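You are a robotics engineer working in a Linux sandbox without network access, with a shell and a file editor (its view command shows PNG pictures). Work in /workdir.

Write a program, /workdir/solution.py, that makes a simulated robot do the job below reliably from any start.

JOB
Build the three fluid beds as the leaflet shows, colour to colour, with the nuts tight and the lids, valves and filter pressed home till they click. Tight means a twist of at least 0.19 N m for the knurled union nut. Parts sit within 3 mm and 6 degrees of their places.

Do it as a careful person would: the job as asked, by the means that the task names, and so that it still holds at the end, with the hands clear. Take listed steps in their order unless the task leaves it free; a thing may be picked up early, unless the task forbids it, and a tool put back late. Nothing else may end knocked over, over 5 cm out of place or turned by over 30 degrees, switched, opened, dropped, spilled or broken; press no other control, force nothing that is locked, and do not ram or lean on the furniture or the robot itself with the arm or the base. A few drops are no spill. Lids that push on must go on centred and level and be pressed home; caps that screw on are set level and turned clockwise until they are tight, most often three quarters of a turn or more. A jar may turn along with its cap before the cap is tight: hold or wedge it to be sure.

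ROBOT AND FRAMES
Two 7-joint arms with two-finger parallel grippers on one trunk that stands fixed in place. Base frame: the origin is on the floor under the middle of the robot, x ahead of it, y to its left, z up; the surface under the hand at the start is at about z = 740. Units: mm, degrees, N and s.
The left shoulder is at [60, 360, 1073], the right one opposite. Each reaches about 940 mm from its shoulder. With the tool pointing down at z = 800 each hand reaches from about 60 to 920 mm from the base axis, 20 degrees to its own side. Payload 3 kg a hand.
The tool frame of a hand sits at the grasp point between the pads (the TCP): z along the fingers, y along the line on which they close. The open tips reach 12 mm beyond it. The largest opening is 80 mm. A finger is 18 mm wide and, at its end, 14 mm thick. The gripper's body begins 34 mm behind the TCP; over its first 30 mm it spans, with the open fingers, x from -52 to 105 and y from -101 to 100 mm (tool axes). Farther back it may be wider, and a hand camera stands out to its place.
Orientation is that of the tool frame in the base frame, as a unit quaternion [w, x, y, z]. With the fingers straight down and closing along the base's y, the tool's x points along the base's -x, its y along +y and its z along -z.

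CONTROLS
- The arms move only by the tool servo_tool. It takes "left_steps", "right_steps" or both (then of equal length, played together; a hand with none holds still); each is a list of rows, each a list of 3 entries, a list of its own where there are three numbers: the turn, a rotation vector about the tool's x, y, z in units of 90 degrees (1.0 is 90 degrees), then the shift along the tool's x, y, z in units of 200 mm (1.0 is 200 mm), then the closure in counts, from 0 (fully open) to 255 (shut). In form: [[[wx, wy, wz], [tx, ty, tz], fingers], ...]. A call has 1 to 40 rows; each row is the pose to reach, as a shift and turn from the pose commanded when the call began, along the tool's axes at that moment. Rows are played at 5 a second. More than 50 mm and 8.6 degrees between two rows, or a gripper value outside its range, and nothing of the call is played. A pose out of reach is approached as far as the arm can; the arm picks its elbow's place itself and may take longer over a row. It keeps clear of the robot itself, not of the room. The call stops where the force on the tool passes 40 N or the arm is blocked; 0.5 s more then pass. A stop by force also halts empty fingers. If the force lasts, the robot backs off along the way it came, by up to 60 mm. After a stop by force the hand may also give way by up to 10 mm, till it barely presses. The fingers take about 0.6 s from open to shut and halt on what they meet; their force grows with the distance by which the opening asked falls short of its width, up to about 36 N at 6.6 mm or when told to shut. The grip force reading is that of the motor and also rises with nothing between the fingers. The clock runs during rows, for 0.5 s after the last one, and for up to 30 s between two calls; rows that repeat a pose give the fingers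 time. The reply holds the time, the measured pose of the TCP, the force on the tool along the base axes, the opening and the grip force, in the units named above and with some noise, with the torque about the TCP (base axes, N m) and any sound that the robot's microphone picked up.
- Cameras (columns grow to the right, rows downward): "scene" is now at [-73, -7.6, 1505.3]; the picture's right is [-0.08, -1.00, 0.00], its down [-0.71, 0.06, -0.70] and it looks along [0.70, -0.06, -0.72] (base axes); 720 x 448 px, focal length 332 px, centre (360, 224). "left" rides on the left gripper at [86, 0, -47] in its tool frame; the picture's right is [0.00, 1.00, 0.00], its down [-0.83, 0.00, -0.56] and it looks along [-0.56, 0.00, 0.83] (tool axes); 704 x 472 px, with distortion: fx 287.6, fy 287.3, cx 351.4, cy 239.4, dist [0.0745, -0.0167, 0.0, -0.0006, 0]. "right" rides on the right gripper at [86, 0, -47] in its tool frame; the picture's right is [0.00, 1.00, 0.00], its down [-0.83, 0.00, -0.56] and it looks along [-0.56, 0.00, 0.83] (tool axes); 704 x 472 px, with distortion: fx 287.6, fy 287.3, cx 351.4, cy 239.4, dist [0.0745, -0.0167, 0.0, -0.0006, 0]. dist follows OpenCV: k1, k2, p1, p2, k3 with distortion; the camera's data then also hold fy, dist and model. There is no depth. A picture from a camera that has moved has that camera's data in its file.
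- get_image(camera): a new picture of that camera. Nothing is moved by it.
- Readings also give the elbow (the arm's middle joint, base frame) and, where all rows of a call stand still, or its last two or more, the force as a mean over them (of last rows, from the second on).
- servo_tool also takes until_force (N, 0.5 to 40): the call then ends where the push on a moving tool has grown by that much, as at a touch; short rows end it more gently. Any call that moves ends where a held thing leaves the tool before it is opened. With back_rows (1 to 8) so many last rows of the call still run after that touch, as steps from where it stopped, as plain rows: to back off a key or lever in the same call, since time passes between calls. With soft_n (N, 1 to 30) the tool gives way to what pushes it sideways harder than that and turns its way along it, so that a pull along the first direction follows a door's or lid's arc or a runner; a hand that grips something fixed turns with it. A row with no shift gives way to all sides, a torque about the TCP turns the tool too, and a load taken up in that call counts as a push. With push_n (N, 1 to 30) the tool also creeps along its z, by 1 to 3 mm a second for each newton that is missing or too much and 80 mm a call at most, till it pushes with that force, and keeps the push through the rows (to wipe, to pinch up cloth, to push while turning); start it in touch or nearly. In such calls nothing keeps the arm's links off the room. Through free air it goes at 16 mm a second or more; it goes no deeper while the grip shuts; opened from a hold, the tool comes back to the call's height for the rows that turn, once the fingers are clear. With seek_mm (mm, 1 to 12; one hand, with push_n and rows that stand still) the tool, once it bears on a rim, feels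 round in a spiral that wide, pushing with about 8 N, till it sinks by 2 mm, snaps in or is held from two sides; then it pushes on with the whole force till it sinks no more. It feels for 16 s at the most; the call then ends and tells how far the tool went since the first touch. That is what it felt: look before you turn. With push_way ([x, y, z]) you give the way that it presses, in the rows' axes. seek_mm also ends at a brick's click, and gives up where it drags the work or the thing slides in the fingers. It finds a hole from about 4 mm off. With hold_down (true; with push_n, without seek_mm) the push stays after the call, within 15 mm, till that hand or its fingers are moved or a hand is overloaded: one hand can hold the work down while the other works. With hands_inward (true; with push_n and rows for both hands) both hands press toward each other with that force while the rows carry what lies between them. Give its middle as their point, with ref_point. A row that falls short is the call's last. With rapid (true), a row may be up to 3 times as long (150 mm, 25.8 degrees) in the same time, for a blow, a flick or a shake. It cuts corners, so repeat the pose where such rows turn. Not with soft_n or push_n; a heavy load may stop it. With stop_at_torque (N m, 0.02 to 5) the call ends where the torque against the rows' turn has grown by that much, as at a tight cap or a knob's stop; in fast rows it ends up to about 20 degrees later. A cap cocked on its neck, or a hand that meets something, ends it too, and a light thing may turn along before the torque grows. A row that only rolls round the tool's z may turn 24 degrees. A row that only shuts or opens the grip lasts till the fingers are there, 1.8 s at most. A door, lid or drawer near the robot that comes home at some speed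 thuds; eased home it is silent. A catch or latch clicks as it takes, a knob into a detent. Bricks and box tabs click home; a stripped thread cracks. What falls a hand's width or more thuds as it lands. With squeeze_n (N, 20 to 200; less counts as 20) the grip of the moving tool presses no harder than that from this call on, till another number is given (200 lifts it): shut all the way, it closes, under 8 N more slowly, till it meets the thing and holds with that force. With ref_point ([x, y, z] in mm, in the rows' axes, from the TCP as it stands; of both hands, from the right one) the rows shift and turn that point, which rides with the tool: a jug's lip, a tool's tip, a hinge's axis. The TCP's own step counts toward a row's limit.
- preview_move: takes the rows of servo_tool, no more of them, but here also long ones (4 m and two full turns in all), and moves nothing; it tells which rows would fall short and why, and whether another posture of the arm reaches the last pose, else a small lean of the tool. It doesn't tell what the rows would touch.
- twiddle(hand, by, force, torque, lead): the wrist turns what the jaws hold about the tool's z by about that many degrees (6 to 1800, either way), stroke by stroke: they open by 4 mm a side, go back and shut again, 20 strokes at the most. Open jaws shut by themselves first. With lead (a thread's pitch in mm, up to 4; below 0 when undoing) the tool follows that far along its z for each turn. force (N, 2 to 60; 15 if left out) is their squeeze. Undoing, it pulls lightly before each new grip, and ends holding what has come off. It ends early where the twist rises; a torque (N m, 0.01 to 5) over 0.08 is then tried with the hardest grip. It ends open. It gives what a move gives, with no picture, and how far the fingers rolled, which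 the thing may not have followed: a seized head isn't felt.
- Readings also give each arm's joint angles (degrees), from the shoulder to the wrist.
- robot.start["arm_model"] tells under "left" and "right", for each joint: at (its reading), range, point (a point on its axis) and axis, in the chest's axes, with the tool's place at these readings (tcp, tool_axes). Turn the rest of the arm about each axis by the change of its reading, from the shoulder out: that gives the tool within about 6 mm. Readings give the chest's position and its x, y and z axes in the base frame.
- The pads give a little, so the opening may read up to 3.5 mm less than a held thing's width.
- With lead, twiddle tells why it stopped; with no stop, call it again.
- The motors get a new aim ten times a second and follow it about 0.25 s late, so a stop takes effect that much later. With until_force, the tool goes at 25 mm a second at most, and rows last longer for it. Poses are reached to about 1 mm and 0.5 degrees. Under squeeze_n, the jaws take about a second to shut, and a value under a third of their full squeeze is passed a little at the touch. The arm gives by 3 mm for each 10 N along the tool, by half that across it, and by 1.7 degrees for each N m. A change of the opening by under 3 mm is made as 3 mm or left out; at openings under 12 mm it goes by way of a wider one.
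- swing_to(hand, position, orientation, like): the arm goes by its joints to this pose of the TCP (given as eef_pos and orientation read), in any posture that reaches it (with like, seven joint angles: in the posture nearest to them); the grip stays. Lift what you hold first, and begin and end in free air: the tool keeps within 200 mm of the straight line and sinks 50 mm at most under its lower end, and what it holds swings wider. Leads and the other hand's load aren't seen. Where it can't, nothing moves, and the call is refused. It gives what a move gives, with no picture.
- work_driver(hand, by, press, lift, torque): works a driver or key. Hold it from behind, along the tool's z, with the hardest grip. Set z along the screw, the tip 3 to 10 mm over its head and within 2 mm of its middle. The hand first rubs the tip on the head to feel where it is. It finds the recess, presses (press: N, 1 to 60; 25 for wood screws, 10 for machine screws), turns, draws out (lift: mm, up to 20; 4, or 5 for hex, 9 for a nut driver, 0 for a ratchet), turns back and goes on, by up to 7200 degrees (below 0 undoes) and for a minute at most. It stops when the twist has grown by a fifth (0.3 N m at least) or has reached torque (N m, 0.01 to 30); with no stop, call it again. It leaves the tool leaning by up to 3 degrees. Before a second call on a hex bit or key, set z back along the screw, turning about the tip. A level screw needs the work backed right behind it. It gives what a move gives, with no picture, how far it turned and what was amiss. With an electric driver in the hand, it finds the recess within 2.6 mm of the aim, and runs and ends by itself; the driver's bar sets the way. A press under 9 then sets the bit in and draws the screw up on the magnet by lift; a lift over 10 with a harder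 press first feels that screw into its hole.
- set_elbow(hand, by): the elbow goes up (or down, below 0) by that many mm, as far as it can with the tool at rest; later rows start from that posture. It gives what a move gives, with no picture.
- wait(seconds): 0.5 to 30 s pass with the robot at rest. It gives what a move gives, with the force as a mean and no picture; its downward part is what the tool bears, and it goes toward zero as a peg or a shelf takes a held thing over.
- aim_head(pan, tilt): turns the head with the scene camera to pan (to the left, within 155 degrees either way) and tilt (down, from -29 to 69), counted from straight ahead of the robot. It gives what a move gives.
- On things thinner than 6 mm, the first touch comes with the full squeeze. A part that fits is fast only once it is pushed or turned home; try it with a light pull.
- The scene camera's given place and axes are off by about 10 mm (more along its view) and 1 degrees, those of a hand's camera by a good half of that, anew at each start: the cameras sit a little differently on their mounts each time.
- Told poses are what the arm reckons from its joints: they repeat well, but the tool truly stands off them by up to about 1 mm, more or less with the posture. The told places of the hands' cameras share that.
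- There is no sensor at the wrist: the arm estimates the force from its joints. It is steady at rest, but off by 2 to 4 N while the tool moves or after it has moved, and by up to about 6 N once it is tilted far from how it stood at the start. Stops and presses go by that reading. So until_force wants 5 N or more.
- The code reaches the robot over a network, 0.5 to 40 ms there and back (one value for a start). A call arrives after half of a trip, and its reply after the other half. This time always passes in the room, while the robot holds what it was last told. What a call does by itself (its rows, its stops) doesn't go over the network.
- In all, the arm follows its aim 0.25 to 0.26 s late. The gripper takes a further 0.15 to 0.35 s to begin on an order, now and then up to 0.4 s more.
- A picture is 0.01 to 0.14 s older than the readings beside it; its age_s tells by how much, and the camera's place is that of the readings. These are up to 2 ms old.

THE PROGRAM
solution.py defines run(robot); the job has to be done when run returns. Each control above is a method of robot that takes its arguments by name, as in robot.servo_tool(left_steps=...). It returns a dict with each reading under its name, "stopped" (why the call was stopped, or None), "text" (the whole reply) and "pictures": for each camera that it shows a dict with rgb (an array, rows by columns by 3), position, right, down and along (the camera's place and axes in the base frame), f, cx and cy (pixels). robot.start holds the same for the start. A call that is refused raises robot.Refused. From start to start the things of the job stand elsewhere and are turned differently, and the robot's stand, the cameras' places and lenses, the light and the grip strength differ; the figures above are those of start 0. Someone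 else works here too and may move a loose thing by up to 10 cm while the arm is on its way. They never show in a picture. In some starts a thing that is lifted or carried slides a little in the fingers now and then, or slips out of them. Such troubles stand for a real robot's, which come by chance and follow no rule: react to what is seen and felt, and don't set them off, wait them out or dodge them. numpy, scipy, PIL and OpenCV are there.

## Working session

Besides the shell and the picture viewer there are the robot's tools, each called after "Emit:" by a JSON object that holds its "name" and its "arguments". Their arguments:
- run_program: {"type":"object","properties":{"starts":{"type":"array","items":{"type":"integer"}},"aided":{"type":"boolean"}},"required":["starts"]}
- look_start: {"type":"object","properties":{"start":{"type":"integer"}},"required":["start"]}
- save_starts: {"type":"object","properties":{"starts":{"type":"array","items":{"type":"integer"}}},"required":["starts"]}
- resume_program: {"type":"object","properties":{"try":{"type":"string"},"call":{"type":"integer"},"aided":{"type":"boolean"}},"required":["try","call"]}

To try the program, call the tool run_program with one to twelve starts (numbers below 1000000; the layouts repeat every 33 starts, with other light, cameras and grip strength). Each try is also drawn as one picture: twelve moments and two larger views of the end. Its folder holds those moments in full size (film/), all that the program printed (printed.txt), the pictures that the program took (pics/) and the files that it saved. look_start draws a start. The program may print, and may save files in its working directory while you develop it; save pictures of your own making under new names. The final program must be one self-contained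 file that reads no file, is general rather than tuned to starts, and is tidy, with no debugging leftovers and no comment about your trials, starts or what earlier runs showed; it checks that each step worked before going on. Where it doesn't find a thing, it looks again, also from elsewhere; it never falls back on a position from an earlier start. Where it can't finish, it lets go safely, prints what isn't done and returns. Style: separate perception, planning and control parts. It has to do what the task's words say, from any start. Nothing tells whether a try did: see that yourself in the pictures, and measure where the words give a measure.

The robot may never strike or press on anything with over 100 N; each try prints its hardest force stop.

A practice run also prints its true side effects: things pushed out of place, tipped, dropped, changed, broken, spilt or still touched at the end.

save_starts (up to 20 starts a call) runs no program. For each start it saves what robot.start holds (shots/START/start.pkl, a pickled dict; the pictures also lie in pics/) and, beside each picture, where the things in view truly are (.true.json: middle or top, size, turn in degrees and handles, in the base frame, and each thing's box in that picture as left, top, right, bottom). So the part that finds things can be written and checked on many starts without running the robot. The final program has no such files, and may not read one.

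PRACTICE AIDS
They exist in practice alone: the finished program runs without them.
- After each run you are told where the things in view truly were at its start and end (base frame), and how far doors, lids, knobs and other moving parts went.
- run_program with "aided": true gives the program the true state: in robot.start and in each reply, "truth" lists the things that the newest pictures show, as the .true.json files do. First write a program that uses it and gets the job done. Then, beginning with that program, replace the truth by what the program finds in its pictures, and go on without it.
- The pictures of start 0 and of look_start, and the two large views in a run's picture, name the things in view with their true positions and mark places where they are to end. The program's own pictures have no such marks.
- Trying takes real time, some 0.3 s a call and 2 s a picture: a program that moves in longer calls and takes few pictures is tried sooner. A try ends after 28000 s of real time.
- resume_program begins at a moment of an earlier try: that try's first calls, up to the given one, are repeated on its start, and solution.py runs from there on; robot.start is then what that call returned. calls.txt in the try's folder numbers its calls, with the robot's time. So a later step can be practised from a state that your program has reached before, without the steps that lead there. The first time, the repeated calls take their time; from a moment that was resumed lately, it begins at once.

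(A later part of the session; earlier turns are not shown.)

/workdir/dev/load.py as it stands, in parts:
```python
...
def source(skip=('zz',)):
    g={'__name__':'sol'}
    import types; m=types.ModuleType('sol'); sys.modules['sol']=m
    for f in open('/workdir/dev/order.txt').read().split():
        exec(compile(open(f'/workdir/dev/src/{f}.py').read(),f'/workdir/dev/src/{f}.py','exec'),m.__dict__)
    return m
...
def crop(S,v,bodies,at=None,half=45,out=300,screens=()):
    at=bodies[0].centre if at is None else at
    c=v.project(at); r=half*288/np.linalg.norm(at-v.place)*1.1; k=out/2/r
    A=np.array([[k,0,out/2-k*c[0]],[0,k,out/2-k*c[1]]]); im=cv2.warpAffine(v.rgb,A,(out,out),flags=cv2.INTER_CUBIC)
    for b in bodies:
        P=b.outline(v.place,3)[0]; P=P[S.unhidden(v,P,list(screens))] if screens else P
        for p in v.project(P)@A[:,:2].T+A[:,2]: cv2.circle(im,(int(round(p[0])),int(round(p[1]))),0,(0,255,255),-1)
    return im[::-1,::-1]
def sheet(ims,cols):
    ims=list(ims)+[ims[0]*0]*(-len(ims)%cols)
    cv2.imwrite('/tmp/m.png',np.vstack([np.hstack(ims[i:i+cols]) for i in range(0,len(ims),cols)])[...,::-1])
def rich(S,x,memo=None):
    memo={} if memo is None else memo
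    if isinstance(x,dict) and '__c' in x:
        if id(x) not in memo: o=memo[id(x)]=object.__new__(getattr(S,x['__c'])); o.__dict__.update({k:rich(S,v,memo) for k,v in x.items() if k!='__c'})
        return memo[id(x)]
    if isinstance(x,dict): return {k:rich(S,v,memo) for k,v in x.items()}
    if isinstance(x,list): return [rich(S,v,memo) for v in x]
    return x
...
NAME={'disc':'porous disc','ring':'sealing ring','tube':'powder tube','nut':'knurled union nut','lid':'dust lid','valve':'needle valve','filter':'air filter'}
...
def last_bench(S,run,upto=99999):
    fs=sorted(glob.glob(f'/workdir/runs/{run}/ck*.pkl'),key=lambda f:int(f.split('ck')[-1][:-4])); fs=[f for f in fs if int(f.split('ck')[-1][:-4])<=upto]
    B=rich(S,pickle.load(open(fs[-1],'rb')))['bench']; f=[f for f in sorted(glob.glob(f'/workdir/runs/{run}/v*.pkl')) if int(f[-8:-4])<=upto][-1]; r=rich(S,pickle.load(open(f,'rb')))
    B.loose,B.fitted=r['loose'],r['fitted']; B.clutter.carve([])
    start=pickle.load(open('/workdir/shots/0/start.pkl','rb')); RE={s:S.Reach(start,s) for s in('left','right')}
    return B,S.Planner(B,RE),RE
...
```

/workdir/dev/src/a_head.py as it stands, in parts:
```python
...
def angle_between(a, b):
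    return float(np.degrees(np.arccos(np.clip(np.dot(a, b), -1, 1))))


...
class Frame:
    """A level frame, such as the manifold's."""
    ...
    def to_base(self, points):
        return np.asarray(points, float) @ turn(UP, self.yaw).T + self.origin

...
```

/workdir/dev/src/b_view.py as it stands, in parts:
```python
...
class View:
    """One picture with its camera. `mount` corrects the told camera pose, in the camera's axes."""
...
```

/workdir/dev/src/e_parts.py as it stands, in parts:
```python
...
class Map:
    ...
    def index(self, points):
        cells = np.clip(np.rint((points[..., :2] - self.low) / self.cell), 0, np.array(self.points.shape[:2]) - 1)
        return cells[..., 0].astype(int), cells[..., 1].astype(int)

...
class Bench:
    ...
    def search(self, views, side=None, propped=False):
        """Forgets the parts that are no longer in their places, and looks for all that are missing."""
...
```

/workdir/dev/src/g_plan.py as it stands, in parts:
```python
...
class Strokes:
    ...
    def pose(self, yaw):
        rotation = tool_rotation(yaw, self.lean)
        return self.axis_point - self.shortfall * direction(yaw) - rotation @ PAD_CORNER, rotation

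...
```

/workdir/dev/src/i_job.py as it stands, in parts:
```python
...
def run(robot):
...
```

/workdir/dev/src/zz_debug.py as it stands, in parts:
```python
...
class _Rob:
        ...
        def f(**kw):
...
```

```bash
cd /workdir
for r in 026_start1 026_start2 026_start5 027_start1 027_start9 027_start10 021_start*; do for f in runs/$r/log.txt; do grep -n -B3 "STOP.*left the tool" $f | sed 's/ q \[[^]]*\]//; s/  */ /g' | cut -c1-170 | sed "s|^|$(basename $(dirname $f)) |"; done; done
```

```text
026_start1 168- 140 206 held disc [ 0.1 -0. 13.8] t180 h180 left yaw -45 lean 0 open 57
026_start1 169- 140 206 insert disc [0. 0. 8.] t0 h0
026_start1 170- 140 206 line_up disc [0. 0. 8.] t0 h0
026_start1 171: 141 207 . servo l 13 [524.9 157.9 827.4] F [ 0. 1. -1.1] Mz 0.17 w 25.3 STOP stopped in row 3 (left hand): the held thing left the tool; the commanded pose is now th
026_start1 --
026_start1 194- 154 225 held disc [ 0.1 0. 12.5] t180 h-180 left yaw -45 lean 0 open 57
026_start1 195- 154 225 insert disc [0. 0. 8.] t0 h0
026_start1 196- 154 225 line_up disc [0. 0. 8.] t0 h0
026_start1 197: 155 227 . servo l 13 [572. 78.3 824.2] F [ 1.3 1.4 -0.3] Mz 0.04 w 25.7 STOP stopped in row 7 (left hand): the held thing left the tool; the commanded pose is now th
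026_start2 514- 328 508 held orange tube [ 0. -0. 21.3] t180 h-180 right yaw 60 lean 0 open 52
026_start2 515- 328 508 insert orange tube [ 0. -95. 52.] t0 h0
026_start2 516- 328 508 line_up orange tube [ 0. -95. 52.] t0 h0
026_start2 517: 329 510 . servo r 13 [595.2 -8. 860.6] F [-1.4 0.1 -0.9] Mz 0.01 w 30.7 STOP stopped in row 10 (right hand): the held thing left the tool; the commanded pose is now 
026_start5 1681-1153 1881 held valve [ 3.3 -0. 16.6] t144 h180 right yaw -30 lean -47 open 29
026_start5 1682-1153 1881 insert valve [-64. 0. 9.3] t0 h0
026_start5 1683-1153 1881 line_up valve [-64. 0. 9.3] t0 h0
026_start5 1684:1154 1884 . servo r 16 [537. -41.4 816.8] F [-2.1 -0.1 -1.9] Mz 0.14 w 0.0 STOP stopped in row 12 (right hand): the held thing left the tool; the commanded pose is n
026_start5 --
026_start5 1797-1224 2004 . servo r 3 [ 848.9 -284.5 785.1] F [-1.3 1. -1.6] Mz -0.05 w 35.5 
026_start5 1798-1224 2004 held valve [1.3 0. 6.3] t96 h-91 right yaw 8 lean 10 open 50
026_start5 1799-1224 2004 put_down 6.5
026_start5 1800:1225 2006 . servo r 21 [ 634.9 -218.7 797.1] F [-1.7 -1.4 -0.8] Mz 0.24 w 0.0 STOP stopped in row 11 (right hand): the held thing left the tool; the commanded pose i
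027_start1 1106- 733 1130 held green lid [ 0.1 0. 12.1] t180 h0 left yaw -30 lean 0 open 59
027_start1 1107- 733 1130 insert green lid [ 0. 0. 79.5] t0 h0
027_start1 1108- 733 1130 line_up green lid [ 0. 0. 79.5] t0 h0
027_start1 1109: 734 1132 . servo l 21 [717.9 29.4 822.5] F [ 1.1 0.1 -0.7] Mz 0.08 w 14.7 STOP stopped in row 12 (left hand): the held thing left the tool; the commanded pose is no
027_start1 --
027_start1 1392- 913 1426 . servo r 3 [385.4 252.6 757.7] F [-2.2 -1.6 -1.3] Mz -0.01 w 29.0 
027_start1 1393- 914 1427 . servo r 3 [386.5 252.6 757.6] F [-2.5 -2.1 -2.1] Mz 0.05 w 29.0 
027_start1 1394- 915 1429 . servo r 2 [386.1 252.6 757.8] F [-2. -1.7 -3.1] Mz 0.02 w 16.7 
027_start1 1395: 916 1430 . servo r 3 [386.3 252. 787.8] F [-2.3 -1.1 -3.4] Mz -0.14 w 0.0 STOP stopped in row 3 (right hand): the held thing left the tool; the commanded pose is no
027_start1 --
027_start1 2262-1460 2382 . servo l 1 [438.8 99.5 755.6] F [0.6 0.8 0.8] Mz 0.21 w 29.3 
027_start1 2263-1461 2383 . servo l 3 [437.6 100.4 755.6] F [0.7 0.7 1.1] Mz 0.19 w 29.3 
027_start1 2264-1462 2384 . servo l 2 [437.5 100. 755. ] F [0.1 1.7 1. ] Mz 0.15 w 16.7 
027_start1 2265:1463 2386 . servo l 3 [437. 100.1 784.8] F [0.1 1.9 0.7] Mz -0.13 w 0.0 STOP stopped in row 3 (left hand): the held thing left the tool; the commanded pose is now th
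027_start1 --
027_start1 2715-1739 2887 . servo l 3 [437.2 101. 785.6] F [ 1.5 0. -2.1] Mz -0.14 w 17.6 
027_start1 2716-1739 2887 held valve [11.9 0. 6.5] t97 h180 left yaw -31 lean 0 open 29
027_start1 2717-1739 2887 put_down 6.5
027_start1 2718:1740 2888 . servo l 4 [437.3 101.3 781.7] F [ 1.4 -0.3 -1.2] Mz -0.06 w 0.0 STOP stopped in row 1 (left hand): the held thing left the tool; the commanded pose is no
027_start1 --
027_start1 3398-2170 3625 . servo r 3 [ 656.3 -205.6 754.1] F [-4. -0.9 0.2] Mz 0.04 w 49.5 
027_start1 3399-2171 3626 . servo r 3 [ 657.6 -205.5 753. ] F [-1.8 -1. 0. ] Mz 0.02 w 49.5 
027_start1 3400-2172 3628 . servo r 2 [ 657.6 -205.5 753.1] F [-1.7 -1. 0.1] Mz 0.02 w 36.3 
027_start1 3401:2173 3630 . servo r 3 [ 657.4 -205.2 783.1] F [-2.2 0.2 -1. ] Mz -0.04 w 26.4 STOP stopped in row 3 (right hand): the held thing left the tool; the commanded pose is
027_start9 284- 193 273 held ring [ 0. -18.5 12.6] t180 h-0 left yaw -15 lean 0 open 19
027_start9 285- 193 273 insert ring [ 0. 95. 17.] t0 h0
027_start9 286- 193 273 line_up ring [ 0. 95. 17.] t0 h0
027_start9 287: 194 275 . servo l 17 [766.6 254.9 786.8] F [-2.4 -1.9 -0.8] Mz 0.04 w 0.0 STOP stopped in row 7 (left hand): the held thing left the tool; the commanded pose is now 
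027_start9 --
027_start9 492- 301 482 held purple tube [ 0.2 -0. 21. ] t180 h0 right yaw 30 lean 0 open 52
027_start9 493- 301 482 insert purple tube [ 0. 95. 52.] t0 h0
027_start9 494- 301 482 line_up purple tube [ 0. 95. 52.] t0 h0
027_start9 495: 302 484 . servo r 6 [ 582.8 -159.8 837.6] F [-2.4 1.5 -1.7] Mz 0.2 w 11.4 STOP stopped in row 6 (right hand): the held thing left the tool; the commanded pose is now
027_start9 --
027_start9 686- 422 668 held nut [-0.4 -0. 14.6] t180 h0 right yaw 15 lean 0 open 71
027_start9 687- 422 668 insert nut [ 0. 95. 23.7] t0 h0
027_start9 688- 422 668 line_up nut [ 0. 95. 23.7] t0 h0
027_start9 689: 423 672 . servo r 37 [ 609.3 -172.4 811.6] F [-0.9 1.4 -0.4] Mz 0.13 w 39.0 STOP stopped in row 13 (right hand): the held thing left the tool; the commanded pose is 
027_start10 205- 159 223 held disc [ 0.4 -0. 12.7] t180 h180 left yaw -30 lean 0 open 57
027_start10 206- 159 223 insert disc [ 0. 95. 8.] t0 h0
027_start10 207- 159 223 line_up disc [ 0. 95. 8.] t0 h0
027_start10 208: 160 225 . servo l 10 [721.1 133.2 788.1] F [-1.1 1.3 -1.2] Mz -0.14 w 22.6 STOP stopped in row 4 (left hand): the held thing left the tool; the commanded pose is now
027_start10 --
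027_start10 647- 526 694 . servo l 3 [623.2 79.9 810.9] F [-1.4 0.9 -1.6] Mz -0.17 w 43.2 
027_start10 648- 527 696 . servo l 5 until_f [624.1 79.8 808.3] F [-1.2 1.5 -0.2] Mz -0.1 w 43.2 STOP stopped in row 5 (left hand): the force on the tool changed by as much as was as
027_start10 649- 528 697 . servo l 1 [624. 79.9 811.1] F [-1.4 1.2 -2.6] Mz -0.37 w 43.2 
027_start10 650: 529 698 . servo l 3 [622.6 79.7 813.3] F [-0.8 3. 1. ] Mz -0.19 w 31.9 STOP stopped in row 3 (left hand): the held thing left the tool; the commanded pose is now the
027_start10 --
027_start10 2702-1774 3024 . servo r 10 until_f [373.1 -74.5 754.2] F [0.4 0.8 1.3] Mz 0.08 w 38.0 
027_start10 2703-1775 3025 . servo r 1 [373.2 -74.6 754.1] F [0.6 1.2 1.5] Mz 0.09 w 38.0 
027_start10 2704-1776 3026 . servo r 2 [373.2 -74.6 754.2] F [0.3 1. 1.4] Mz 0.09 w 24.6 
027_start10 2705:1777 3028 . servo r 3 [373.8 -74.1 783.7] F [ 1.1 0.9 -0.9] Mz -0.04 w 0.0 STOP stopped in row 3 (right hand): the held thing left the tool; the commanded pose is no
021_start4 922- 579 976 twist 0.26 
021_start4 923- 580 978 . servo r 8 [606.9 177.9 796.7] F [ 2.3 -0.4 1. ] Mz 0.03 w 66.1 
021_start4 924- 581 980 . servo r 2 [606.5 178. 796.4] F [2.2 2.1 1.6] Mz 0.23 w 56.2 
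021_start4 925: 582 983 . servo r 7 stop_at [590.8 206.2 796.7] F [-1.7 0.2 2.6] Mz 0.0 w 0.0 STOP stopped in row 7 (right hand): the held thing left the tool; the commanded pose is
021_start4 --
021_start4 951- 601 1023 . servo r 3 [609.5 176.4 797.1] F [ 2.4 -0.9 2.4] Mz 0.08 w 65.7 
021_start4 952- 602 1023 . servo r 1 [608. 177.8 797.4] F [ 2.6 -1.1 2.1] Mz 0.14 w 65.7 
021_start4 953- 603 1025 . servo r 2 [607.7 178.5 797.6] F [3.5 1.2 1.9] Mz 0.18 w 55.9 
021_start4 954: 604 1028 . servo r 7 stop_at [589.8 205.2 800.1] F [-1.6 0.3 0.7] Mz 0.13 w 0.0 STOP stopped in row 7 (right hand): the held thing left the tool; the commanded pose 
021_start4 --
021_start4 961- 609 1038 . servo r 8 [619.2 174.1 798.1] F [ 5.1 19.7 0.7] Mz -0.27 w 69.2 
021_start4 962- 610 1039 . servo r 1 [612.2 173.9 796.8] F [ 5. 12.8 1.7] Mz 0.15 w 68.0 
021_start4 963- 611 1041 . servo r 2 [610.2 178.3 796.9] F [ 4.8 20.5 0.7] Mz 0.29 w 57.4 
021_start4 964: 612 1042 . servo r 7 stop_at [583.9 189.1 795.2] F [-14.7 1. 1.5] Mz 0.17 w 0.0 STOP stopped in row 4 (right hand): the held thing left the tool; the commanded pose 
021_start4 --
021_start4 991- 633 1077 . servo r 4 [608.1 175.9 796.4] F [ 0.3 -1.7 2.5] Mz 0.22 w 65.7 
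021_start4 992- 634 1078 . servo r 1 [607.2 176.7 796.4] F [ 0.9 -1.8 2.4] Mz 0.21 w 65.7 
021_start4 993- 635 1080 . servo r 2 [606.9 178.1 796.4] F [-0.6 0.6 2. ] Mz 0.29 w 55.5 
021_start4 994: 636 1082 . servo r 7 stop_at [589.3 203.6 796.5] F [-0.8 -0.7 2.1] Mz 0.1 w 0.0 STOP stopped in row 7 (right hand): the held thing left the tool; the commanded pose 
021_start4 --
021_start4 996- 637 1084 . servo r 7 [601.2 179.1 797.2] F [ 1.6 -1.1 0.6] Mz 0.12 w 66.1 
021_start4 997- 638 1085 . servo r 1 [606.5 177.3 797.1] F [ 1.2 -0.4 1.2] Mz 0.09 w 66.1 
021_start4 998- 639 1087 . servo r 2 [606.1 177.8 797.4] F [ 1.2 -0.9 1.5] Mz 0.43 w 55.9 
021_start4 999: 640 1089 . servo r 7 stop_at [590.8 206.6 797.7] F [-2.7 -0.5 2.3] Mz 0.15 w 0.0 STOP stopped in row 7 (right hand): the held thing left the tool; the commanded pose
021_start4 --
021_start4 1017- 653 1115 twist 0.50 
021_start4 1018- 654 1117 . servo r 2 [607.8 178. 797.1] F [ 1. -1.2 0.9] Mz 0.11 w 65.7 
021_start4 1019- 655 1119 . servo r 2 [608. 178.6 796.9] F [2.2 1.6 1.4] Mz 0.11 w 55.9 
021_start4 1020: 656 1122 . servo r 7 stop_at [590.4 205.6 798.9] F [ 0.7 -2.1 2.1] Mz 0.2 w 0.0 STOP stopped in row 7 (right hand): the held thing left the tool; the commanded pose
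021_start4 --
021_start4 1022- 657 1124 . servo r 8 [603.3 178. 797.2] F [2. 0.4 0.8] Mz 0.15 w 65.4 
021_start4 1023- 658 1125 . servo r 1 [606.4 176.6 797.1] F [2.1 0.3 1. ] Mz 0.11 w 65.4 
021_start4 1024- 659 1127 . servo r 2 [605.5 178. 797.4] F [-0.2 1.9 1.1] Mz 0.18 w 55.5 
021_start4 1025: 660 1129 . servo r 7 stop_at [590.9 206.2 798.7] F [-1.8 0.6 2.7] Mz 0.23 w 0.0 STOP stopped in row 7 (right hand): the held thing left the tool; the commanded pose
021_start4 --
021_start4 1031- 664 1138 . servo r 3 [612.1 177.4 797.4] F [ 2.3 -1.8 1.1] Mz 0.1 w 65.7 
021_start4 1032- 665 1138 . servo r 1 [609.5 177.9 796.9] F [ 2. -2. 0.8] Mz 0.22 w 65.7 
021_start4 1033- 666 1140 . servo r 2 [609.3 178.6 797.1] F [2.8 1. 0.8] Mz 0.19 w 56.6 
021_start4 1034: 667 1142 . servo r 7 stop_at [589.6 204.7 798.7] F [-1.3 1.1 1.9] Mz 0.24 w 0.0 STOP stopped in row 7 (right hand): the held thing left the tool; the commanded pose
021_start4 --
021_start4 1036- 668 1146 . servo r 8 [602.7 176.4 797.6] F [ 2. -1.6 1.4] Mz 0.22 w 65.7 
021_start4 1037- 669 1146 . servo r 1 [606.7 176.9 796.7] F [ 1.3 -1.1 1.1] Mz 0.25 w 65.7 
021_start4 1038- 670 1148 . servo r 2 [606.2 178. 796.7] F [1.4 1.8 1. ] Mz 0.35 w 55.9 
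021_start4 1039: 671 1151 . servo r 7 stop_at [591.5 207. 796.8] F [ 0. -1.2 0.3] Mz 0.27 w 0.0 STOP stopped in row 7 (right hand): the held thing left the tool; the commanded pose 
021_start4 --
021_start4 1049- 678 1167 . servo r 2 [611. 178.9 797.2] F [ 2.1 -0.8 2.8] Mz 0.16 w 65.4 
021_start4 1050- 679 1168 . servo r 1 [608.6 177.9 797. ] F [ 2.2 -0.7 2.4] Mz 0.11 w 65.4 
021_start4 1051- 680 1170 . servo r 2 [608.4 178.4 796.9] F [3.5 1.8 2.2] Mz 0.13 w 56.2 
021_start4 1052: 681 1172 . servo r 7 stop_at [590. 205. 799.5] F [-3.4 0.7 1.7] Mz 0.28 w 0.0 STOP stopped in row 7 (right hand): the held thing left the tool; the commanded pose i
021_start4 --
021_start4 1054- 682 1176 . servo r 8 [604. 175.5 795.8] F [ 1.6 -1.2 2. ] Mz 0.24 w 66.1 
021_start4 1055- 683 1178 . servo r 1 [606.3 177.2 798.4] F [ 1.5 -0.7 1.4] Mz 0.13 w 66.1 
021_start4 1056- 684 1179 . servo r 2 [605.8 177.9 798.7] F [1.8 1.8 1.5] Mz 0.25 w 55.5 
021_start4 1057: 685 1182 . servo r 7 stop_at [590.8 206.6 799.4] F [-1.2 -1.2 2.3] Mz 0.27 w 0.0 STOP stopped in row 7 (right hand): the held thing left the tool; the commanded pos
```

```bash
cd /workdir; cat > dev/lg.sh <<'E'
#!/bin/bash
# lg.sh RUN from to [all] : condensed log
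awk -v a=$2 -v b=$3 '$1>=a && $1<=b' /workdir/runs/$1/log.txt | { if [ -z "$4" ]; then grep -vE '^ *[0-9]+ +[0-9]+ +\. (servo|swing) .*\] *$'; else cat; fi; } | sed 's/ q \[[^]]*\]//; s/  */ /g; s/stopped in //; s/the force on the tool changed by as much as was asked.*/touch/; s/; the commanded pose.*//; s/\[ /[/g; s/ \]/]/g' | cut -d' ' -f1-2,4- | cut -c1-${W:-150}
E
chmod +x dev/lg.sh; dev/lg.sh 027_start11 80 215
```

```text
 81 held disc [-0.5 0. 12.6] t180 h-0 left yaw -15 lean 0 open 57
 81 insert disc [0. 95. 8.] t0 h0
 81 line_up disc [0. 95. 8.] t0 h0
 86 DROP disc [675.8 129.7 824.6] t0 h-180 11 13
 86 TROUBLE test drop: the held thing left the tool
 87 find_missing [675.3 129.7 837.2]
 90 look find_missing
 92 look find_missing
 94 look find_missing
 94 fit disc [0. 95. 8.] t0 h0
 94 take disc [616.1 290.9 745.2] t0 h19 
 96 look take
 96 measure disc [616.1 290.9 745.2] t0 h19 left
 96 -> disc [615.9 290.9 745.2] t0 h0 true [617.0, 291.0, 745.0] tilt 0 err [-1.1 -0.1 0.2]
 99 look take
 99 measure disc [615.9 290.9 745.2] t0 h0 left
 99 -> disc [616.2 291. 745.2] t0 h0 true [617.0, 291.0, 745.0] tilt 0 err [-0.8 -0. 0.2]
 99 grip disc [616.2 291. 745.2] t0 h0 
 103 held disc [-0. -0. 12.9] t180 h0 left yaw -30 lean 0 open 57
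 103 insert disc [0. 95. 8.] t0 h0
 103 line_up disc [0. 95. 8.] t0 h0
 106 look line_up
 106 inhand disc [-0. -0. 12.9] -> [0. 0.2 12.8] swing 0.0 tilt 0.3 true [677.0, 130.0, 812.0] tilt 0 err [-0.5 0.4 0.4]
 106 lined aim [676.5 130.2 791.6] nominal [676.3 130.3 776.2] depth 5.0
 111 check disc [0. 95. 8.] t0 h0
 111 inspect disc [0. 95. 8.] t0 h0
 113 look inspect
 113 seen disc [676.5 130.1 786.] t1 h10 rise 9.7 true [677.0, 130.0, 786.0] tilt 0 err [-0.5 0.1 0.]
 113 tamp disc [676.5 130.1 786.] t1 h10 781.2371644600079
 117 . servo l 14 until_f [677.1 130.1 803.1] F [0.6 0.6 -0.3] Mz -0.11 w 10.5 STOP row 7 (left hand): touch
 123 inspect disc [0. 95. 8.] t0 h0
 125 look inspect
 125 seen disc [676.4 130.2 786.5] t3 h-73 rise 10.3 true [677.0, 131.0, 786.0] tilt 0 err [-0.6 -0.8 0.5]
 125 tamp disc [676.4 130.2 786.5] t3 h-73 781.2371644600079
 129 . servo l 15 until_f [676.9 130.1 803.1] F [0. -1.6 -0.4] Mz -0.18 w 10.0 STOP row 8 (left hand): touch
 135 inspect disc [0. 95. 8.] t0 h0
 137 look inspect
 137 seen disc [676.6 130.3 786.] t4 h-53 rise 9.9 true [677.0, 130.0, 786.0] tilt 0 err [-0.4 0.3 -0.]
 137 tamp disc [676.6 130.3 786.] t4 h-53 781.2371644600079
 143 . servo l 15 until_f [677. 129.6 803.] F [-0.8 -0.1 -0.9] Mz -0.09 w 9.0 STOP row 8 (left hand): touch
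 149 TROUBLE the disc doesn't go home
 149 find_missing [676.3 130.5 838.]
 149 fit disc [0. 95. 8.] t0 h0
 149 take disc [527.5 200. 744.9] t0 h-150 
 152 look take
 152 measure disc [527.5 200. 744.9] t0 h-150 left
 152 -> disc [527.2 200.2 745.2] t0 h0 true [528.0, 200.0, 745.0] tilt 0 err [-0.8 0.2 0.2]
 155 look take
 155 measure disc [527.2 200.2 745.2] t0 h0 left
 155 -> disc [527.6 200. 745.2] t0 h0 true [528.0, 200.0, 745.0] tilt 0 err [-0.4 0. 0.2]
 155 grip disc [527.6 200. 745.2] t0 h0 
 161 held disc [-0.2 -0. 12.6] t180 h180 left yaw -45 lean 0 open 57
 161 insert disc [0. 95. 8.] t0 h0
 161 line_up disc [0. 95. 8.] t0 h0
 166 DROP disc [675.7 130.6 824.1] t0 h139 16 17
 166 TROUBLE test drop: the held thing left the tool
 167 find_missing [675.4 130.6 836.7]
 170 look find_missing
 172 look find_missing
 174 look find_missing
 174 check disc [0. 95. 8.] t0 h0
 174 inspect disc [0. 95. 8.] t0 h0
 176 look inspect
 176 seen disc [676.5 130.1 784.7] t2 h166 rise 8.4 true [677.0, 131.0, 786.0] tilt 0 err [-0.5 -0.9 -1.3]
 176 tamp disc [676.5 130.1 784.7] t2 h166 781.2371644600079
 182 . servo l 18 until_f [678.9 129.4 813.9] F [-1.6 0.7 4.5] Mz -0.23 w 10.0 STOP row 4 (left hand): touch
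 187 inspect disc [0. 95. 8.] t0 h0
 189 look inspect
 189 seen disc [676.4 130.2 784.9] t2 h-178 rise 8.5 true [677.0, 131.0, 786.0] tilt 0 err [-0.6 -0.8 -1.1]
 189 tamp disc [676.4 130.2 784.9] t2 h-178 781.2371644600079
 195 . servo l 18 until_f [678.7 129.4 814.] F [-2.3 0.9 4.1] Mz -0.09 w 10.2 STOP row 3 (left hand): touch
 200 inspect disc [0. 95. 8.] t0 h0
 202 look inspect
 202 seen disc [676.5 130.3 784.7] t2 h165 rise 8.4 true [677.0, 131.0, 786.0] tilt 0 err [-0.5 -0.7 -1.3]
 202 tamp disc [676.5 130.3 784.7] t2 h165 781.2371644600079
 208 . servo l 18 until_f [678.7 129.9 814.1] F [-0.8 -0.5 4.4] Mz -0.1 w 10.2 STOP row 4 (left hand): touch
 213 TROUBLE the disc doesn't go home
 213 fit disc [0. 95. 8.] t0 h0
 213 take disc [676.5 130.3 784.7] t2 h165 
```

```bash
cd /workdir/dev; cat > t_pics.py <<'E'
# t_pics.py RUN:call:x,y,z[:half] ... -> /tmp/m.png crops with believed loose parts drawn
from load import *
S=source(); ims=[]
for a in sys.argv[1:]:
    run,n,at,*h=a.split(':')
    fs=sorted(glob.glob(f'/workdir/runs/{run}/v*.pkl')); i=[k for k,f in enumerate(fs) if int(f[-8:-4])>=int(n)][0]
    r=rich(S,pickle.load(open(fs[i],'rb'))); r['pic']['rgb']=cv2.imdecode(r['pic']['rgb'],1); v=S.View(r['pic'],r['mount'],r['tool'])
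    at=np.array(at.split(','),float); near=[b for b in r['loose'] if np.linalg.norm(b.centre-at)<90]
    im=crop(S,v,near,at,float(h[0]) if h else 60,330).copy(); cv2.putText(im,f"{run[4:]} {r['n']}",(3,14),0,.5,(255,255,255)); ims.append(im)
    print(run,r['n'],r['tag'],'believed',[(str(b),b.centre.round(),round(b.tilt)) for b in near],'true',[(t['name'][-5:],t['centre'],t['tilt']) for t in r['truth'] if np.linalg.norm(t['centre']-at)<70])
sheet(ims,4)
E
rm -f /tmp/m.png; python t_pics.py 027_start11:88:677,130,785 027_start11:92:677,130,785 027_start10:88:627,80,785 027_start10:92:627,80,785 027_start1:88:627,80,785 027_start1:108:627,80,785 027_start1:278:627,-110,785 027_start1:284:627,-110,785
```

```text
027_start11 90 find_missing believed [('valve', array([728.,  76., 748.]), 84)] true [(' disc', [677.0, 130.0, 776.0], 0)]
027_start11 92 find_missing believed [('valve', array([728.,  76., 748.]), 84)] true [(' disc', [677.0, 130.0, 776.0], 0)]
027_start10 90 find_missing believed [('valve', array([674., 145., 747.]), 84)] true [(' disc', [627.0, 80.0, 776.0], 180)]
027_start10 92 find_missing believed [('valve', array([674., 145., 747.]), 84)] true [(' disc', [627.0, 80.0, 776.0], 180)]
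027_start1 90 find_missing believed [('purple lid', array([698.,  55., 748.]), 0)] true []
027_start1 110 find_missing believed [('purple lid', array([698.,  55., 748.]), 0)] true []
027_start1 280 find_missing believed [('valve', array([ 688., -149.,  749.]), 83)] true [(' disc', [627.0, -110.0, 776.0], 0)]
027_start1 284 find_missing believed [('valve', array([ 688., -149.,  749.]), 83)] true [(' disc', [627.0, -110.0, 776.0], 0)]
```

View /tmp/m.png

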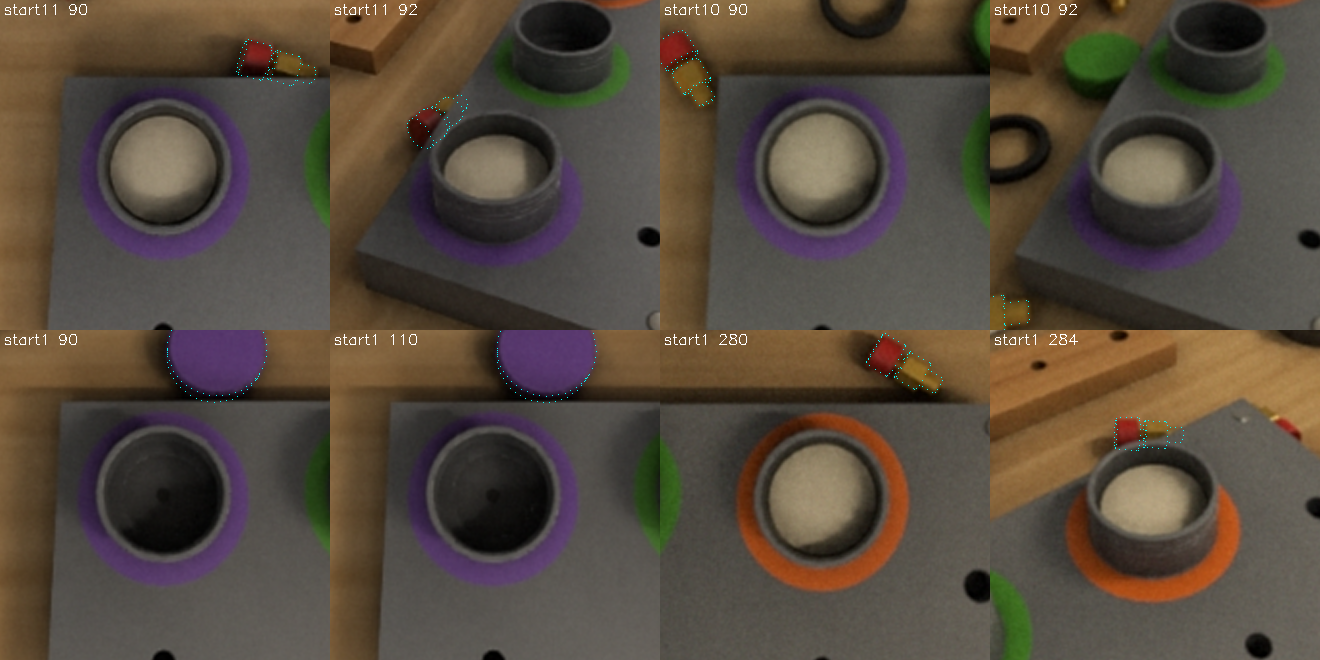

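```bash
cd /workdir/dev; rm -f /tmp/m.png; python t_pics.py 027_start11:106:677,130,785:90 027_start1:286:627,-110,785 027_start0:286:633,104,772 027_start0:294:633,104,772 027_start0:423:741,-86,775:80 027_start0:425:741,-86,775:80 027_start9:260:677,-62,780:90 027_start9:262:677,-62,780:90 027_start13:399:627,-15,790 027_start13:401:627,-15,790 027_start11:459:515,100,750 027_start1:636:716,-32,750:200 | cut -c1-420
```

```text
027_start11 106 line_up believed [('valve', array([728.,  76., 748.]), 84)] true [(' disc', [677.0, 130.0, 812.0], 0), (' disc', [677.0, 130.0, 776.0], 0)]
027_start1 286 take believed [('valve', array([ 688., -149.,  749.]), 83)] true [(' disc', [627.0, -110.0, 776.0], 0)]
027_start0 288 take believed [('valve', array([653., 137., 748.]), 85)] true [(' ring', [636.0, 93.0, 784.0], 36), (' disc', [677.0, 80.0, 776.0], 0), (' ring', [677.0, 80.0, 785.0], 0), ('valve', [654.0, 137.0, 748.0], 84)]
027_start0 294 find_missing believed [('valve', array([653., 137., 748.]), 85)] true [(' ring', [636.0, 93.0, 784.0], 36), (' disc', [677.0, 80.0, 776.0], 0), (' ring', [677.0, 80.0, 785.0], 0), ('valve', [654.0, 137.0, 748.0], 84)]
027_start0 423 find_missing believed [] true [(' disc', [677.0, -110.0, 776.0], 0), (' tube', [741.0, -86.0, 775.0], 55)]
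027_start0 425 find_missing believed [] true [(' disc', [677.0, -110.0, 776.0], 0), (' tube', [741.0, -86.0, 775.0], 55)]
027_start9 260 find_missing believed [('filter', array([751., -45., 753.]), 89)] true [(' ring', [664.0, -52.0, 796.0], 0), (' disc', [677.0, -60.0, 776.0], 0)]
027_start9 262 find_missing believed [('filter', array([751., -45., 753.]), 89)] true [(' ring', [664.0, -52.0, 796.0], 0), (' disc', [677.0, -60.0, 776.0], 0)]
027_start13 399 find_missing believed [] true [(' disc', [627.0, -15.0, 776.0], 0), (' ring', [627.0, -15.0, 785.0], 0), (' ring', [642.0, -11.0, 796.0], 180)]
027_start13 401 find_missing believed [] true [(' disc', [627.0, -15.0, 776.0], 0), (' ring', [627.0, -15.0, 785.0], 0), (' ring', [642.0, -11.0, 796.0], 180)]
027_start11 459 inspect believed [('valve', array([520., 101., 750.]), 95), ('ring', array([511., 105., 743.]), 1)] true [(' ring', [512.0, 105.0, 744.0], 0), ('valve', [522.0, 100.0, 754.0], 107)]
027_start1 638 find_missing believed [('purple lid', array([698.,  55., 748.]), 0)] true [('n nut', [700.0, -68.0, 749.0], 0)]
```

View /tmp/m.png

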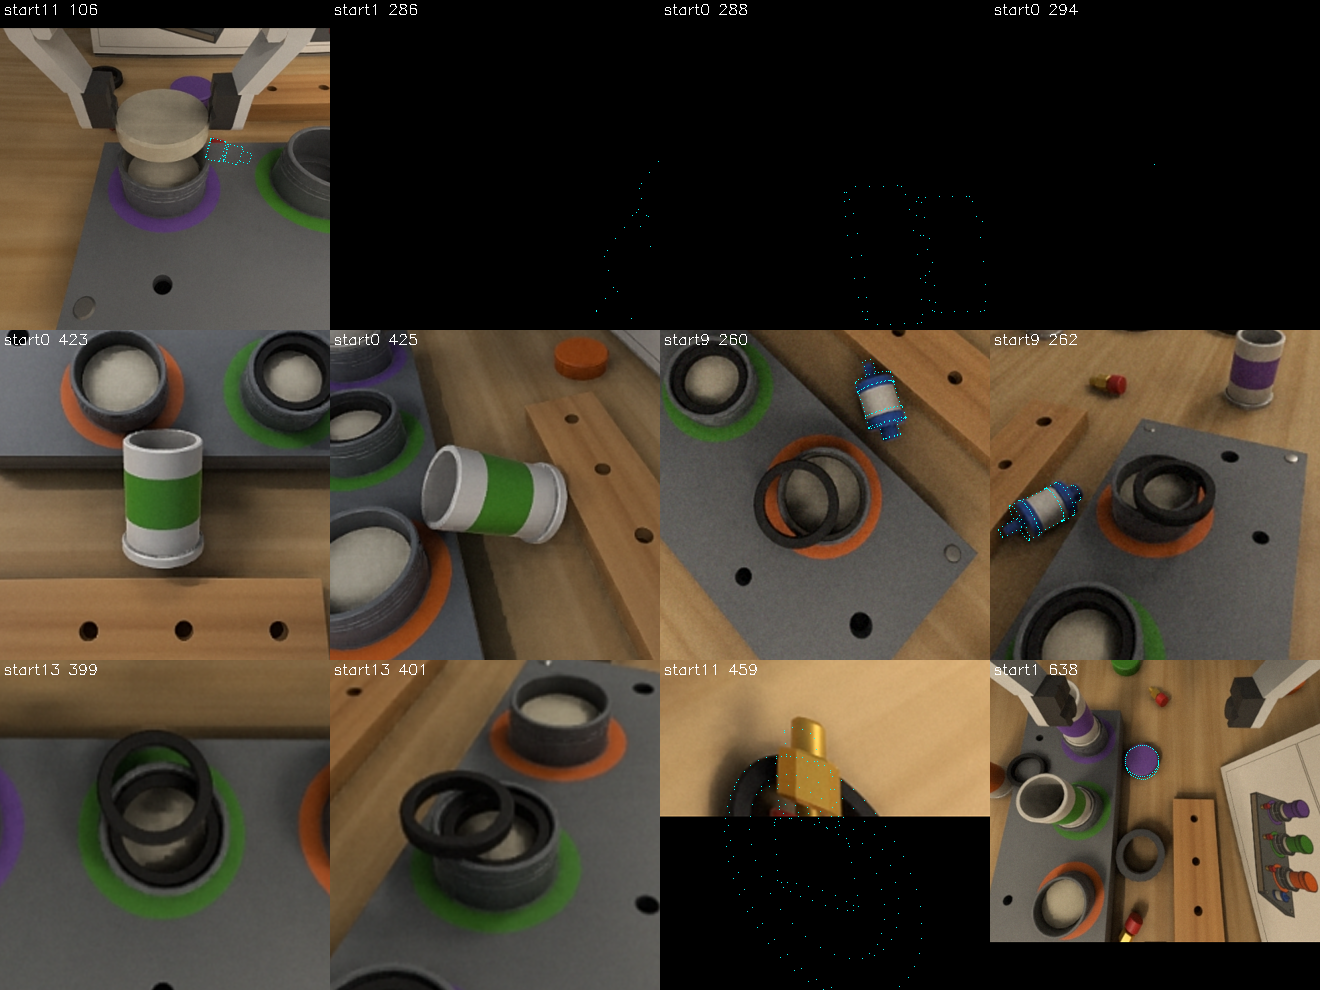

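```bash
cd /workdir/dev; cat > t_lost.py <<'E'
# t_lost.py : list of drop cases with truth and what the run then believed -> /tmp/lost.pkl
from load import *
import re
S=source(); cases=[]
for run in sorted(d[14:] for d in glob.glob('/workdir/runs/0*_start*') if int(d[14:17])>=26):
    try: L=open(f'/workdir/runs/{run}/log.txt').read().split('\n')
    except OSError: continue
    fs=sorted(glob.glob(f'/workdir/runs/{run}/v*.pkl')); ns=[int(f[-8:-4]) for f in fs]; held=None
    for i,l in enumerate(L):
        m=re.search(r' (?:held|grip) ((?:\w+ )?\w+) \[',l)
        if m: held=m[1].split()
        if 'TROUBLE' in l and 'left the tool' in l:
            looks=[]
            for k in L[i+1:]:
                if 'look find_missing' in k: looks.append(int(k.split()[0]))
                elif re.search(r' (fit|take|check|set_aside|tighten) ',k): break
            if not looks: continue
            r=pickle.load(open(fs[ns.index(looks[0])],'rb')); j=ns.index(looks[-1])+1
            before=[b for b in r['loose'] if b['kind']==held[-1]]
            after=pickle.load(open(fs[j],'rb'))['loose'] if j<len(fs) else []
            new=[b for b in after if b['kind']==held[-1] and all(np.linalg.norm(b['centre']-o['centre'])>1 for o in before)]
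            fr=S.Frame(r['frame']['origin'],r['frame']['yaw'])
            known=[b['centre'] for b in before]+[fr.to_base(b['centre']) for b in r['fitted'] if b['kind']==held[-1]]
            T=[t for n in looks for t in pickle.load(open(fs[ns.index(n)],'rb'))['truth'] if t['name']==NAME[held[-1]] and all(np.linalg.norm(t['centre']-k)>7 for k in known)]
            at=np.array(re.search(r'find_missing \[(.*)\]',' '.join(L[i+1:i+9]))[1].split(']')[0].split(),float)
            c=dict(run=run,kind=held[-1],colour=held[0] if len(held)>1 else '',looks=looks,true=T[-1] if T else None,at=at); cases.append(c)
            t=c['true']; err=np.linalg.norm(new[0]['centre']-t['centre']) if new and t else 99
            if len(sys.argv)>1 or err>4: print(len(cases)-1,run,looks[0],len(looks),*held,'at',at.round(),'true',t and (t['centre'],t['tilt']),'got',[(b['centre'].round(),round(S.angle_between(b['axis'],S.UP))) for b in new])
pickle.dump(cases,open('/workdir/dev/lost.pkl','wb')); print(len(cases))
E
python t_lost.py 2>&1 | sed 's/array//g; s/\.0//g' | cut -c1-190
```

```text
2 026_start2 332 156 orange tube at [595.  -8. 861.] true ([1052, 287, 21], 92) got []
4 026_start5 1228 1 valve at [ 635. -219.  797.] true None got [(([ 679., -228.,  748.]), 81)]
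6 027_start0 203 3 ring at [676.  99. 837.] true ([655, 94, 788], 57) got [(([ 645., -409.,  768.]), 15)]
9 027_start0 423 2 green tube at [767. -87. 834.] true ([741, -86, 775], 55) got [(([752., -86., 761.]), 93)]
16 027_start0 813 2 valve at [606. -16. 829.] true None got [(([617.,   2., 775.]), 82)]
17 027_start0 833 2 valve at [535. -46. 788.] true None got [(([544., -37., 748.]), 83)]
18 027_start0 853 2 valve at [516. -87. 789.] true None got [(([ 487., -196.,  748.]), 84)]
19 027_start0 875 2 valve at [ 490. -135.  789.] true None got [(([ 479., -153.,  748.]), 85)]
26 027_start1 280 3 disc at [ 628. -110.  837.] true ([627, -110, 776], 0) got [(([496.,  51., 780.]), 100)]
28 027_start1 382 2 ring at [600.  23. 832.] true ([558, 33, 772], 0) got [(([777., 123., 745.]), 0)]
29 027_start1 638 2 nut at [716. -33. 834.] true ([581, -561, 770], 90) got [(([699., -67., 750.]), 2)]
32 027_start1 780 2 green lid at [666. 225. 836.] true None got [(([696., 243., 748.]), 177)]
34 027_start1 851 2 valve at [561. 196. 844.] true None got [(([590., 190., 748.]), 84)]
35 027_start1 871 2 valve at [505. 152. 789.] true None got [(([523., 166., 748.]), 85)]
36 027_start1 891 2 valve at [488. 131. 789.] true None got [(([402., 251., 748.]), 88)]
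37 027_start1 923 2 valve at [386. 252. 788.] true None got [(([393., 252., 748.]), 88)]
38 027_start1 944 2 valve at [539.  93. 825.] true None got [(([508., 185., 748.]), 86)]
39 027_start1 986 2 valve at [437. 100. 787.] true None got [(([433., 120., 749.]), 85)]
40 027_start1 1021 2 valve at [438. 100. 788.] true None got [(([424., 104., 748.]), 85)]
41 027_start1 1059 2 valve at [437. 100. 788.] true None got [(([427., 110., 749.]), 85)]
42 027_start1 1156 2 valve at [437. 100. 787.] true None got [(([427., 111., 749.]), 86)]
43 027_start1 1176 2 valve at [437. 101. 787.] true None got [(([426., 111., 749.]), 86)]
44 027_start1 1195 2 valve at [436. 101. 787.] true None got [(([425., 114., 749.]), 86)]
45 027_start1 1215 2 valve at [466. 101. 798.] true None got [(([450., 104., 749.]), 84)]
46 027_start1 1234 2 valve at [436. 101. 787.] true None got [(([437., 107., 748.]), 86)]
47 027_start1 1270 2 valve at [437. 101. 787.] true None got [(([421., 111., 749.]), 86)]
48 027_start1 1307 2 valve at [437. 101. 786.] true None got [(([434., 130., 748.]), 84)]
49 027_start1 1346 2 valve at [437. 102. 787.] true None got [(([427., 109., 749.]), 85)]
50 027_start1 1385 2 valve at [438. 100. 789.] true None got [(([419., 113., 748.]), 87)]
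51 027_start1 1467 2 valve at [437. 100. 785.] true None got [(([432., 102., 749.]), 85)]
52 027_start1 1520 2 valve at [437. 100. 789.] true None got [(([436., 135., 748.]), 84)]
53 027_start1 1555 2 valve at [437. 100. 790.] true None got [(([427., 108., 749.]), 85)]
54 027_start1 1574 2 valve at [438. 100. 789.] true None got [(([426., 110., 749.]), 86)]
55 027_start1 1609 2 valve at [438. 100. 789.] true None got [(([428., 113., 749.]), 87)]
56 027_start1 1633 2 valve at [438. 100. 788.] true None got [(([429., 112., 748.]), 86)]
57 027_start1 1653 2 valve at [438. 100. 790.] true None got [(([429., 113., 749.]), 86)]
58 027_start1 1673 2 valve at [438. 100. 790.] true None got [(([428., 112., 748.]), 86)]
59 027_start1 1711 2 valve at [437. 100. 788.] true None got [(([428., 110., 749.]), 86)]
60 027_start1 1744 2 valve at [437. 101. 782.] true None got [(([441.,  99., 749.]), 84)]
61 027_start1 1767 2 valve at [437. 100. 790.] true None got [(([440., 102., 748.]), 84)]
62 027_start1 1788 2 valve at [437. 100. 788.] true None got [(([440., 103., 748.]), 85)]
63 027_start1 1842 2 valve at [437. 100. 789.] true None got [(([427., 108., 749.]), 85)]
64 027_start1 1861 2 valve at [438. 100. 789.] true None got [(([426., 110., 749.]), 87)]
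65 027_start1 1883 2 valve at [437. 100. 789.] true None got [(([425., 111., 748.]), 86)]
66 027_start1 1921 2 valve at [437. 100. 789.] true None got [(([422., 102., 748.]), 85)]
67 027_start1 1976 2 valve at [437. 101. 788.] true None got [(([426., 108., 748.]), 85)]
68 027_start1 1996 2 valve at [437. 100. 788.] true None got [(([426., 108., 748.]), 86)]
69 027_start1 2015 2 valve at [437. 101. 788.] true None got [(([418., 114., 748.]), 86)]
70 027_start1 2038 2 valve at [437. 101. 789.] true None got [(([411., 119., 749.]), 87)]
75 027_start1 2284 2 filter at [ 537. -164.  825.] true None got [(([ 486., -164.,  753.]), 90)]
76 027_start10 90 2 disc at [626.  80. 837.] true ([627, 80, 776], 180) got [(([ 498., -238.,  745.]), 1)]
81 027_start10 533 3 disc at [623.  80. 813.] true None got [(([ 505., -206.,  759.]), 4)]
82 027_start10 581 3 purple tube at [ 426. -154.  826.] true None got [(([ 435., -155.,  771.]), 0)]
83 027_start10 683 2 valve at [599. 216. 802.] true None got [(([636., 227., 758.]), 178)]
84 027_start10 706 2 valve at [502. 185. 800.] true None got [(([486., 196., 748.]), 85)]
85 027_start10 728 2 valve at [508. 171. 800.] true None got [(([488., 195., 748.]), 84)]
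86 027_start10 748 2 valve at [539. 113. 825.] true None got [(([384., 103., 748.]), 84)]
87 027_start10 796 2 valve at [491.  23. 809.] true None got [(([508.,  58., 748.]), 84)]
88 027_start10 823 2 filter at [ 560. -295.  788.] true None got [(([ 537., -279.,  753.]), 89)]
89 027_start10 844 2 filter at [370. -74. 788.] true None got [(([392., -79., 753.]), 88)]
90 027_start10 864 2 filter at [362. -74. 788.] true None got [(([353., -91., 753.]), 88)]
91 027_start10 885 2 filter at [369. -75. 788.] true None got [(([390., -69., 753.]), 88)]
92 027_start10 954 2 filter at [369. -74. 787.] true None got [(([376., -70., 753.]), 89)]
93 027_start10 990 2 filter at [369. -74. 788.] true None got [(([369., -73., 753.]), 88)]
94 027_start10 1031 2 filter at [369. -74. 788.] true None got [(([388., -81., 753.]), 89)]
95 027_start10 1051 2 filter at [369. -74. 788.] true None got [(([372., -81., 753.]), 88)]
96 027_start10 1071 2 filter at [369. -74. 788.] true None got [(([372., -70., 752.]), 89)]
97 027_start10 1094 2 filter at [369. -74. 787.] true None got [(([378., -69., 753.]), 88)]
98 027_start10 1216 2 filter at [369. -75. 787.] true None got [(([348., -77., 753.]), 89)]
99 027_start10 1273 2 filter at [369. -74. 789.] true None got [(([373., -70., 753.]), 89)]
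100 027_start10 1307 2 filter at [370. -74. 789.] true None got [(([373., -76., 753.]), 88)]
101 027_start10 1342 2 filter at [370. -74. 788.] true None got [(([395., -84., 753.]), 88)]
102 027_start10 1362 2 filter at [370. -74. 789.] true None got [(([374., -77., 753.]), 89)]
103 027_start10 1415 2 filter at [370. -75. 788.] true None got [(([364., -74., 753.]), 88)]
104 027_start10 1469 2 filter at [371. -75. 788.] true None got [(([366., -74., 753.]), 88)]
105 027_start10 1526 2 filter at [370. -75. 787.] true None got [(([375., -72., 753.]), 89)]
106 027_start10 1548 2 filter at [370. -75. 788.] true None got [(([379., -71., 753.]), 89)]
107 027_start10 1571 2 filter at [370. -75. 788.] true None got [(([378., -92., 753.]), 89)]
108 027_start10 1607 2 filter at [371. -75. 788.] true None got [(([343., -77., 753.]), 90)]
109 027_start10 1627 2 filter at [370. -75. 788.] true None got [(([364., -77., 753.]), 88)]
110 027_start10 1765 2 filter at [369. -75. 787.] true None got [(([369., -75., 753.]), 88)]
111 027_start10 1781 2 filter at [374. -74. 784.] true None got [(([374., -75., 753.]), 89)]
112 027_start10 1824 2 filter at [370. -74. 788.] true None got [(([370., -69., 753.]), 89)]
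113 027_start10 1843 2 filter at [371. -74. 788.] true None got [(([393., -63., 754.]), 89)]
114 027_start11 90 3 disc at [675. 130. 837.] true ([677, 130, 776], 0) got [(([ 694., -144.,  762.]), 42)]
115 027_start11 170 3 disc at [675. 131. 837.] true ([677, 130, 776], 0) got []
119 027_start11 489 2 filter at [ 494. -144.  792.] true None got [(([ 505., -120.,  754.]), 90)]
120 027_start11 530 2 filter at [ 510. -125.  799.] true None got [(([ 485., -126.,  754.]), 89)]
121 027_start11 550 2 filter at [ 604. -123.  832.] true None got [(([ 524., -140.,  753.]), 90)]
123 027_start13 132 2 disc at [730.  64. 800.] true ([771, 94, 754], 27) got [(([770.,  94., 746.]), 2)]
127 027_start13 311 3 ring at [626.   6. 834.] true ([634, -11, 795], 30) got [(([ 444., -338.,  750.]), 14)]
131 027_start13 399 3 ring at [627.   4. 836.] true ([642, -11, 796], 180) got [(([1028.,   80.,  744.]), 0)]
138 027_start13 565 3 purple tube at [620.  80. 870.] true ([625, 79, 822], 13) got []
139 027_start13 628 3 purple tube at [624.  80. 871.] true ([626, 81, 822], 7) got []
145 027_start13 1134 2 filter at [ 617. -320.  792.] true None got [(([ 604., -339.,  753.]), 90)]
146 027_start13 1178 2 filter at [ 576. -172.  834.] true None got [(([ 583., -180.,  782.]), 90)]
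147 027_start13 1217 2 filter at [ 497. -161.  799.] true None got [(([ 483., -157.,  753.]), 90)]
148 027_start13 1258 2 filter at [ 588. -172.  831.] true None got [(([ 523., -278.,  752.]), 89)]
149 027_start13 1281 2 filter at [ 458. -194.  790.] true None got [(([ 470., -210.,  753.]), 89)]
151 027_start9 109 2 disc at [678. 129. 837.] true ([650, 165, 784], 36) got [(([650., 163., 774.]), 1)]
153 027_start9 260 3 ring at [677. -43. 836.] true ([664, -52, 796], 0) got [(([ 689., -435.,  750.]), 7)]
160 027_start9 671 2 valve at [531. 150. 793.] true None got [(([533., 143., 749.]), 87), (([ 645., -571.,  748.]), 78)]
161 027_start9 779 2 valve at [487.   0. 791.] true None got [(([477.,  -6., 749.]), 84)]
162 027_start9 817 2 valve at [488.   0. 791.] true None got [(([477.,  -6., 750.]), 85)]
163 027_start9 837 2 valve at [581.  28. 826.] true None got [(([567.,  23., 749.]), 84)]
164 027_start9 858 2 valve at [475.  -8. 791.] true None got [(([509.,   4., 749.]), 81)]
165 027_start9 880 2 valve at [488.   0. 791.] true None got [(([508.,   3., 749.]), 83)]
166 027_start9 921 2 valve at [607.  35. 826.] true None got [(([629.,  41., 778.]), 83)]
167
```

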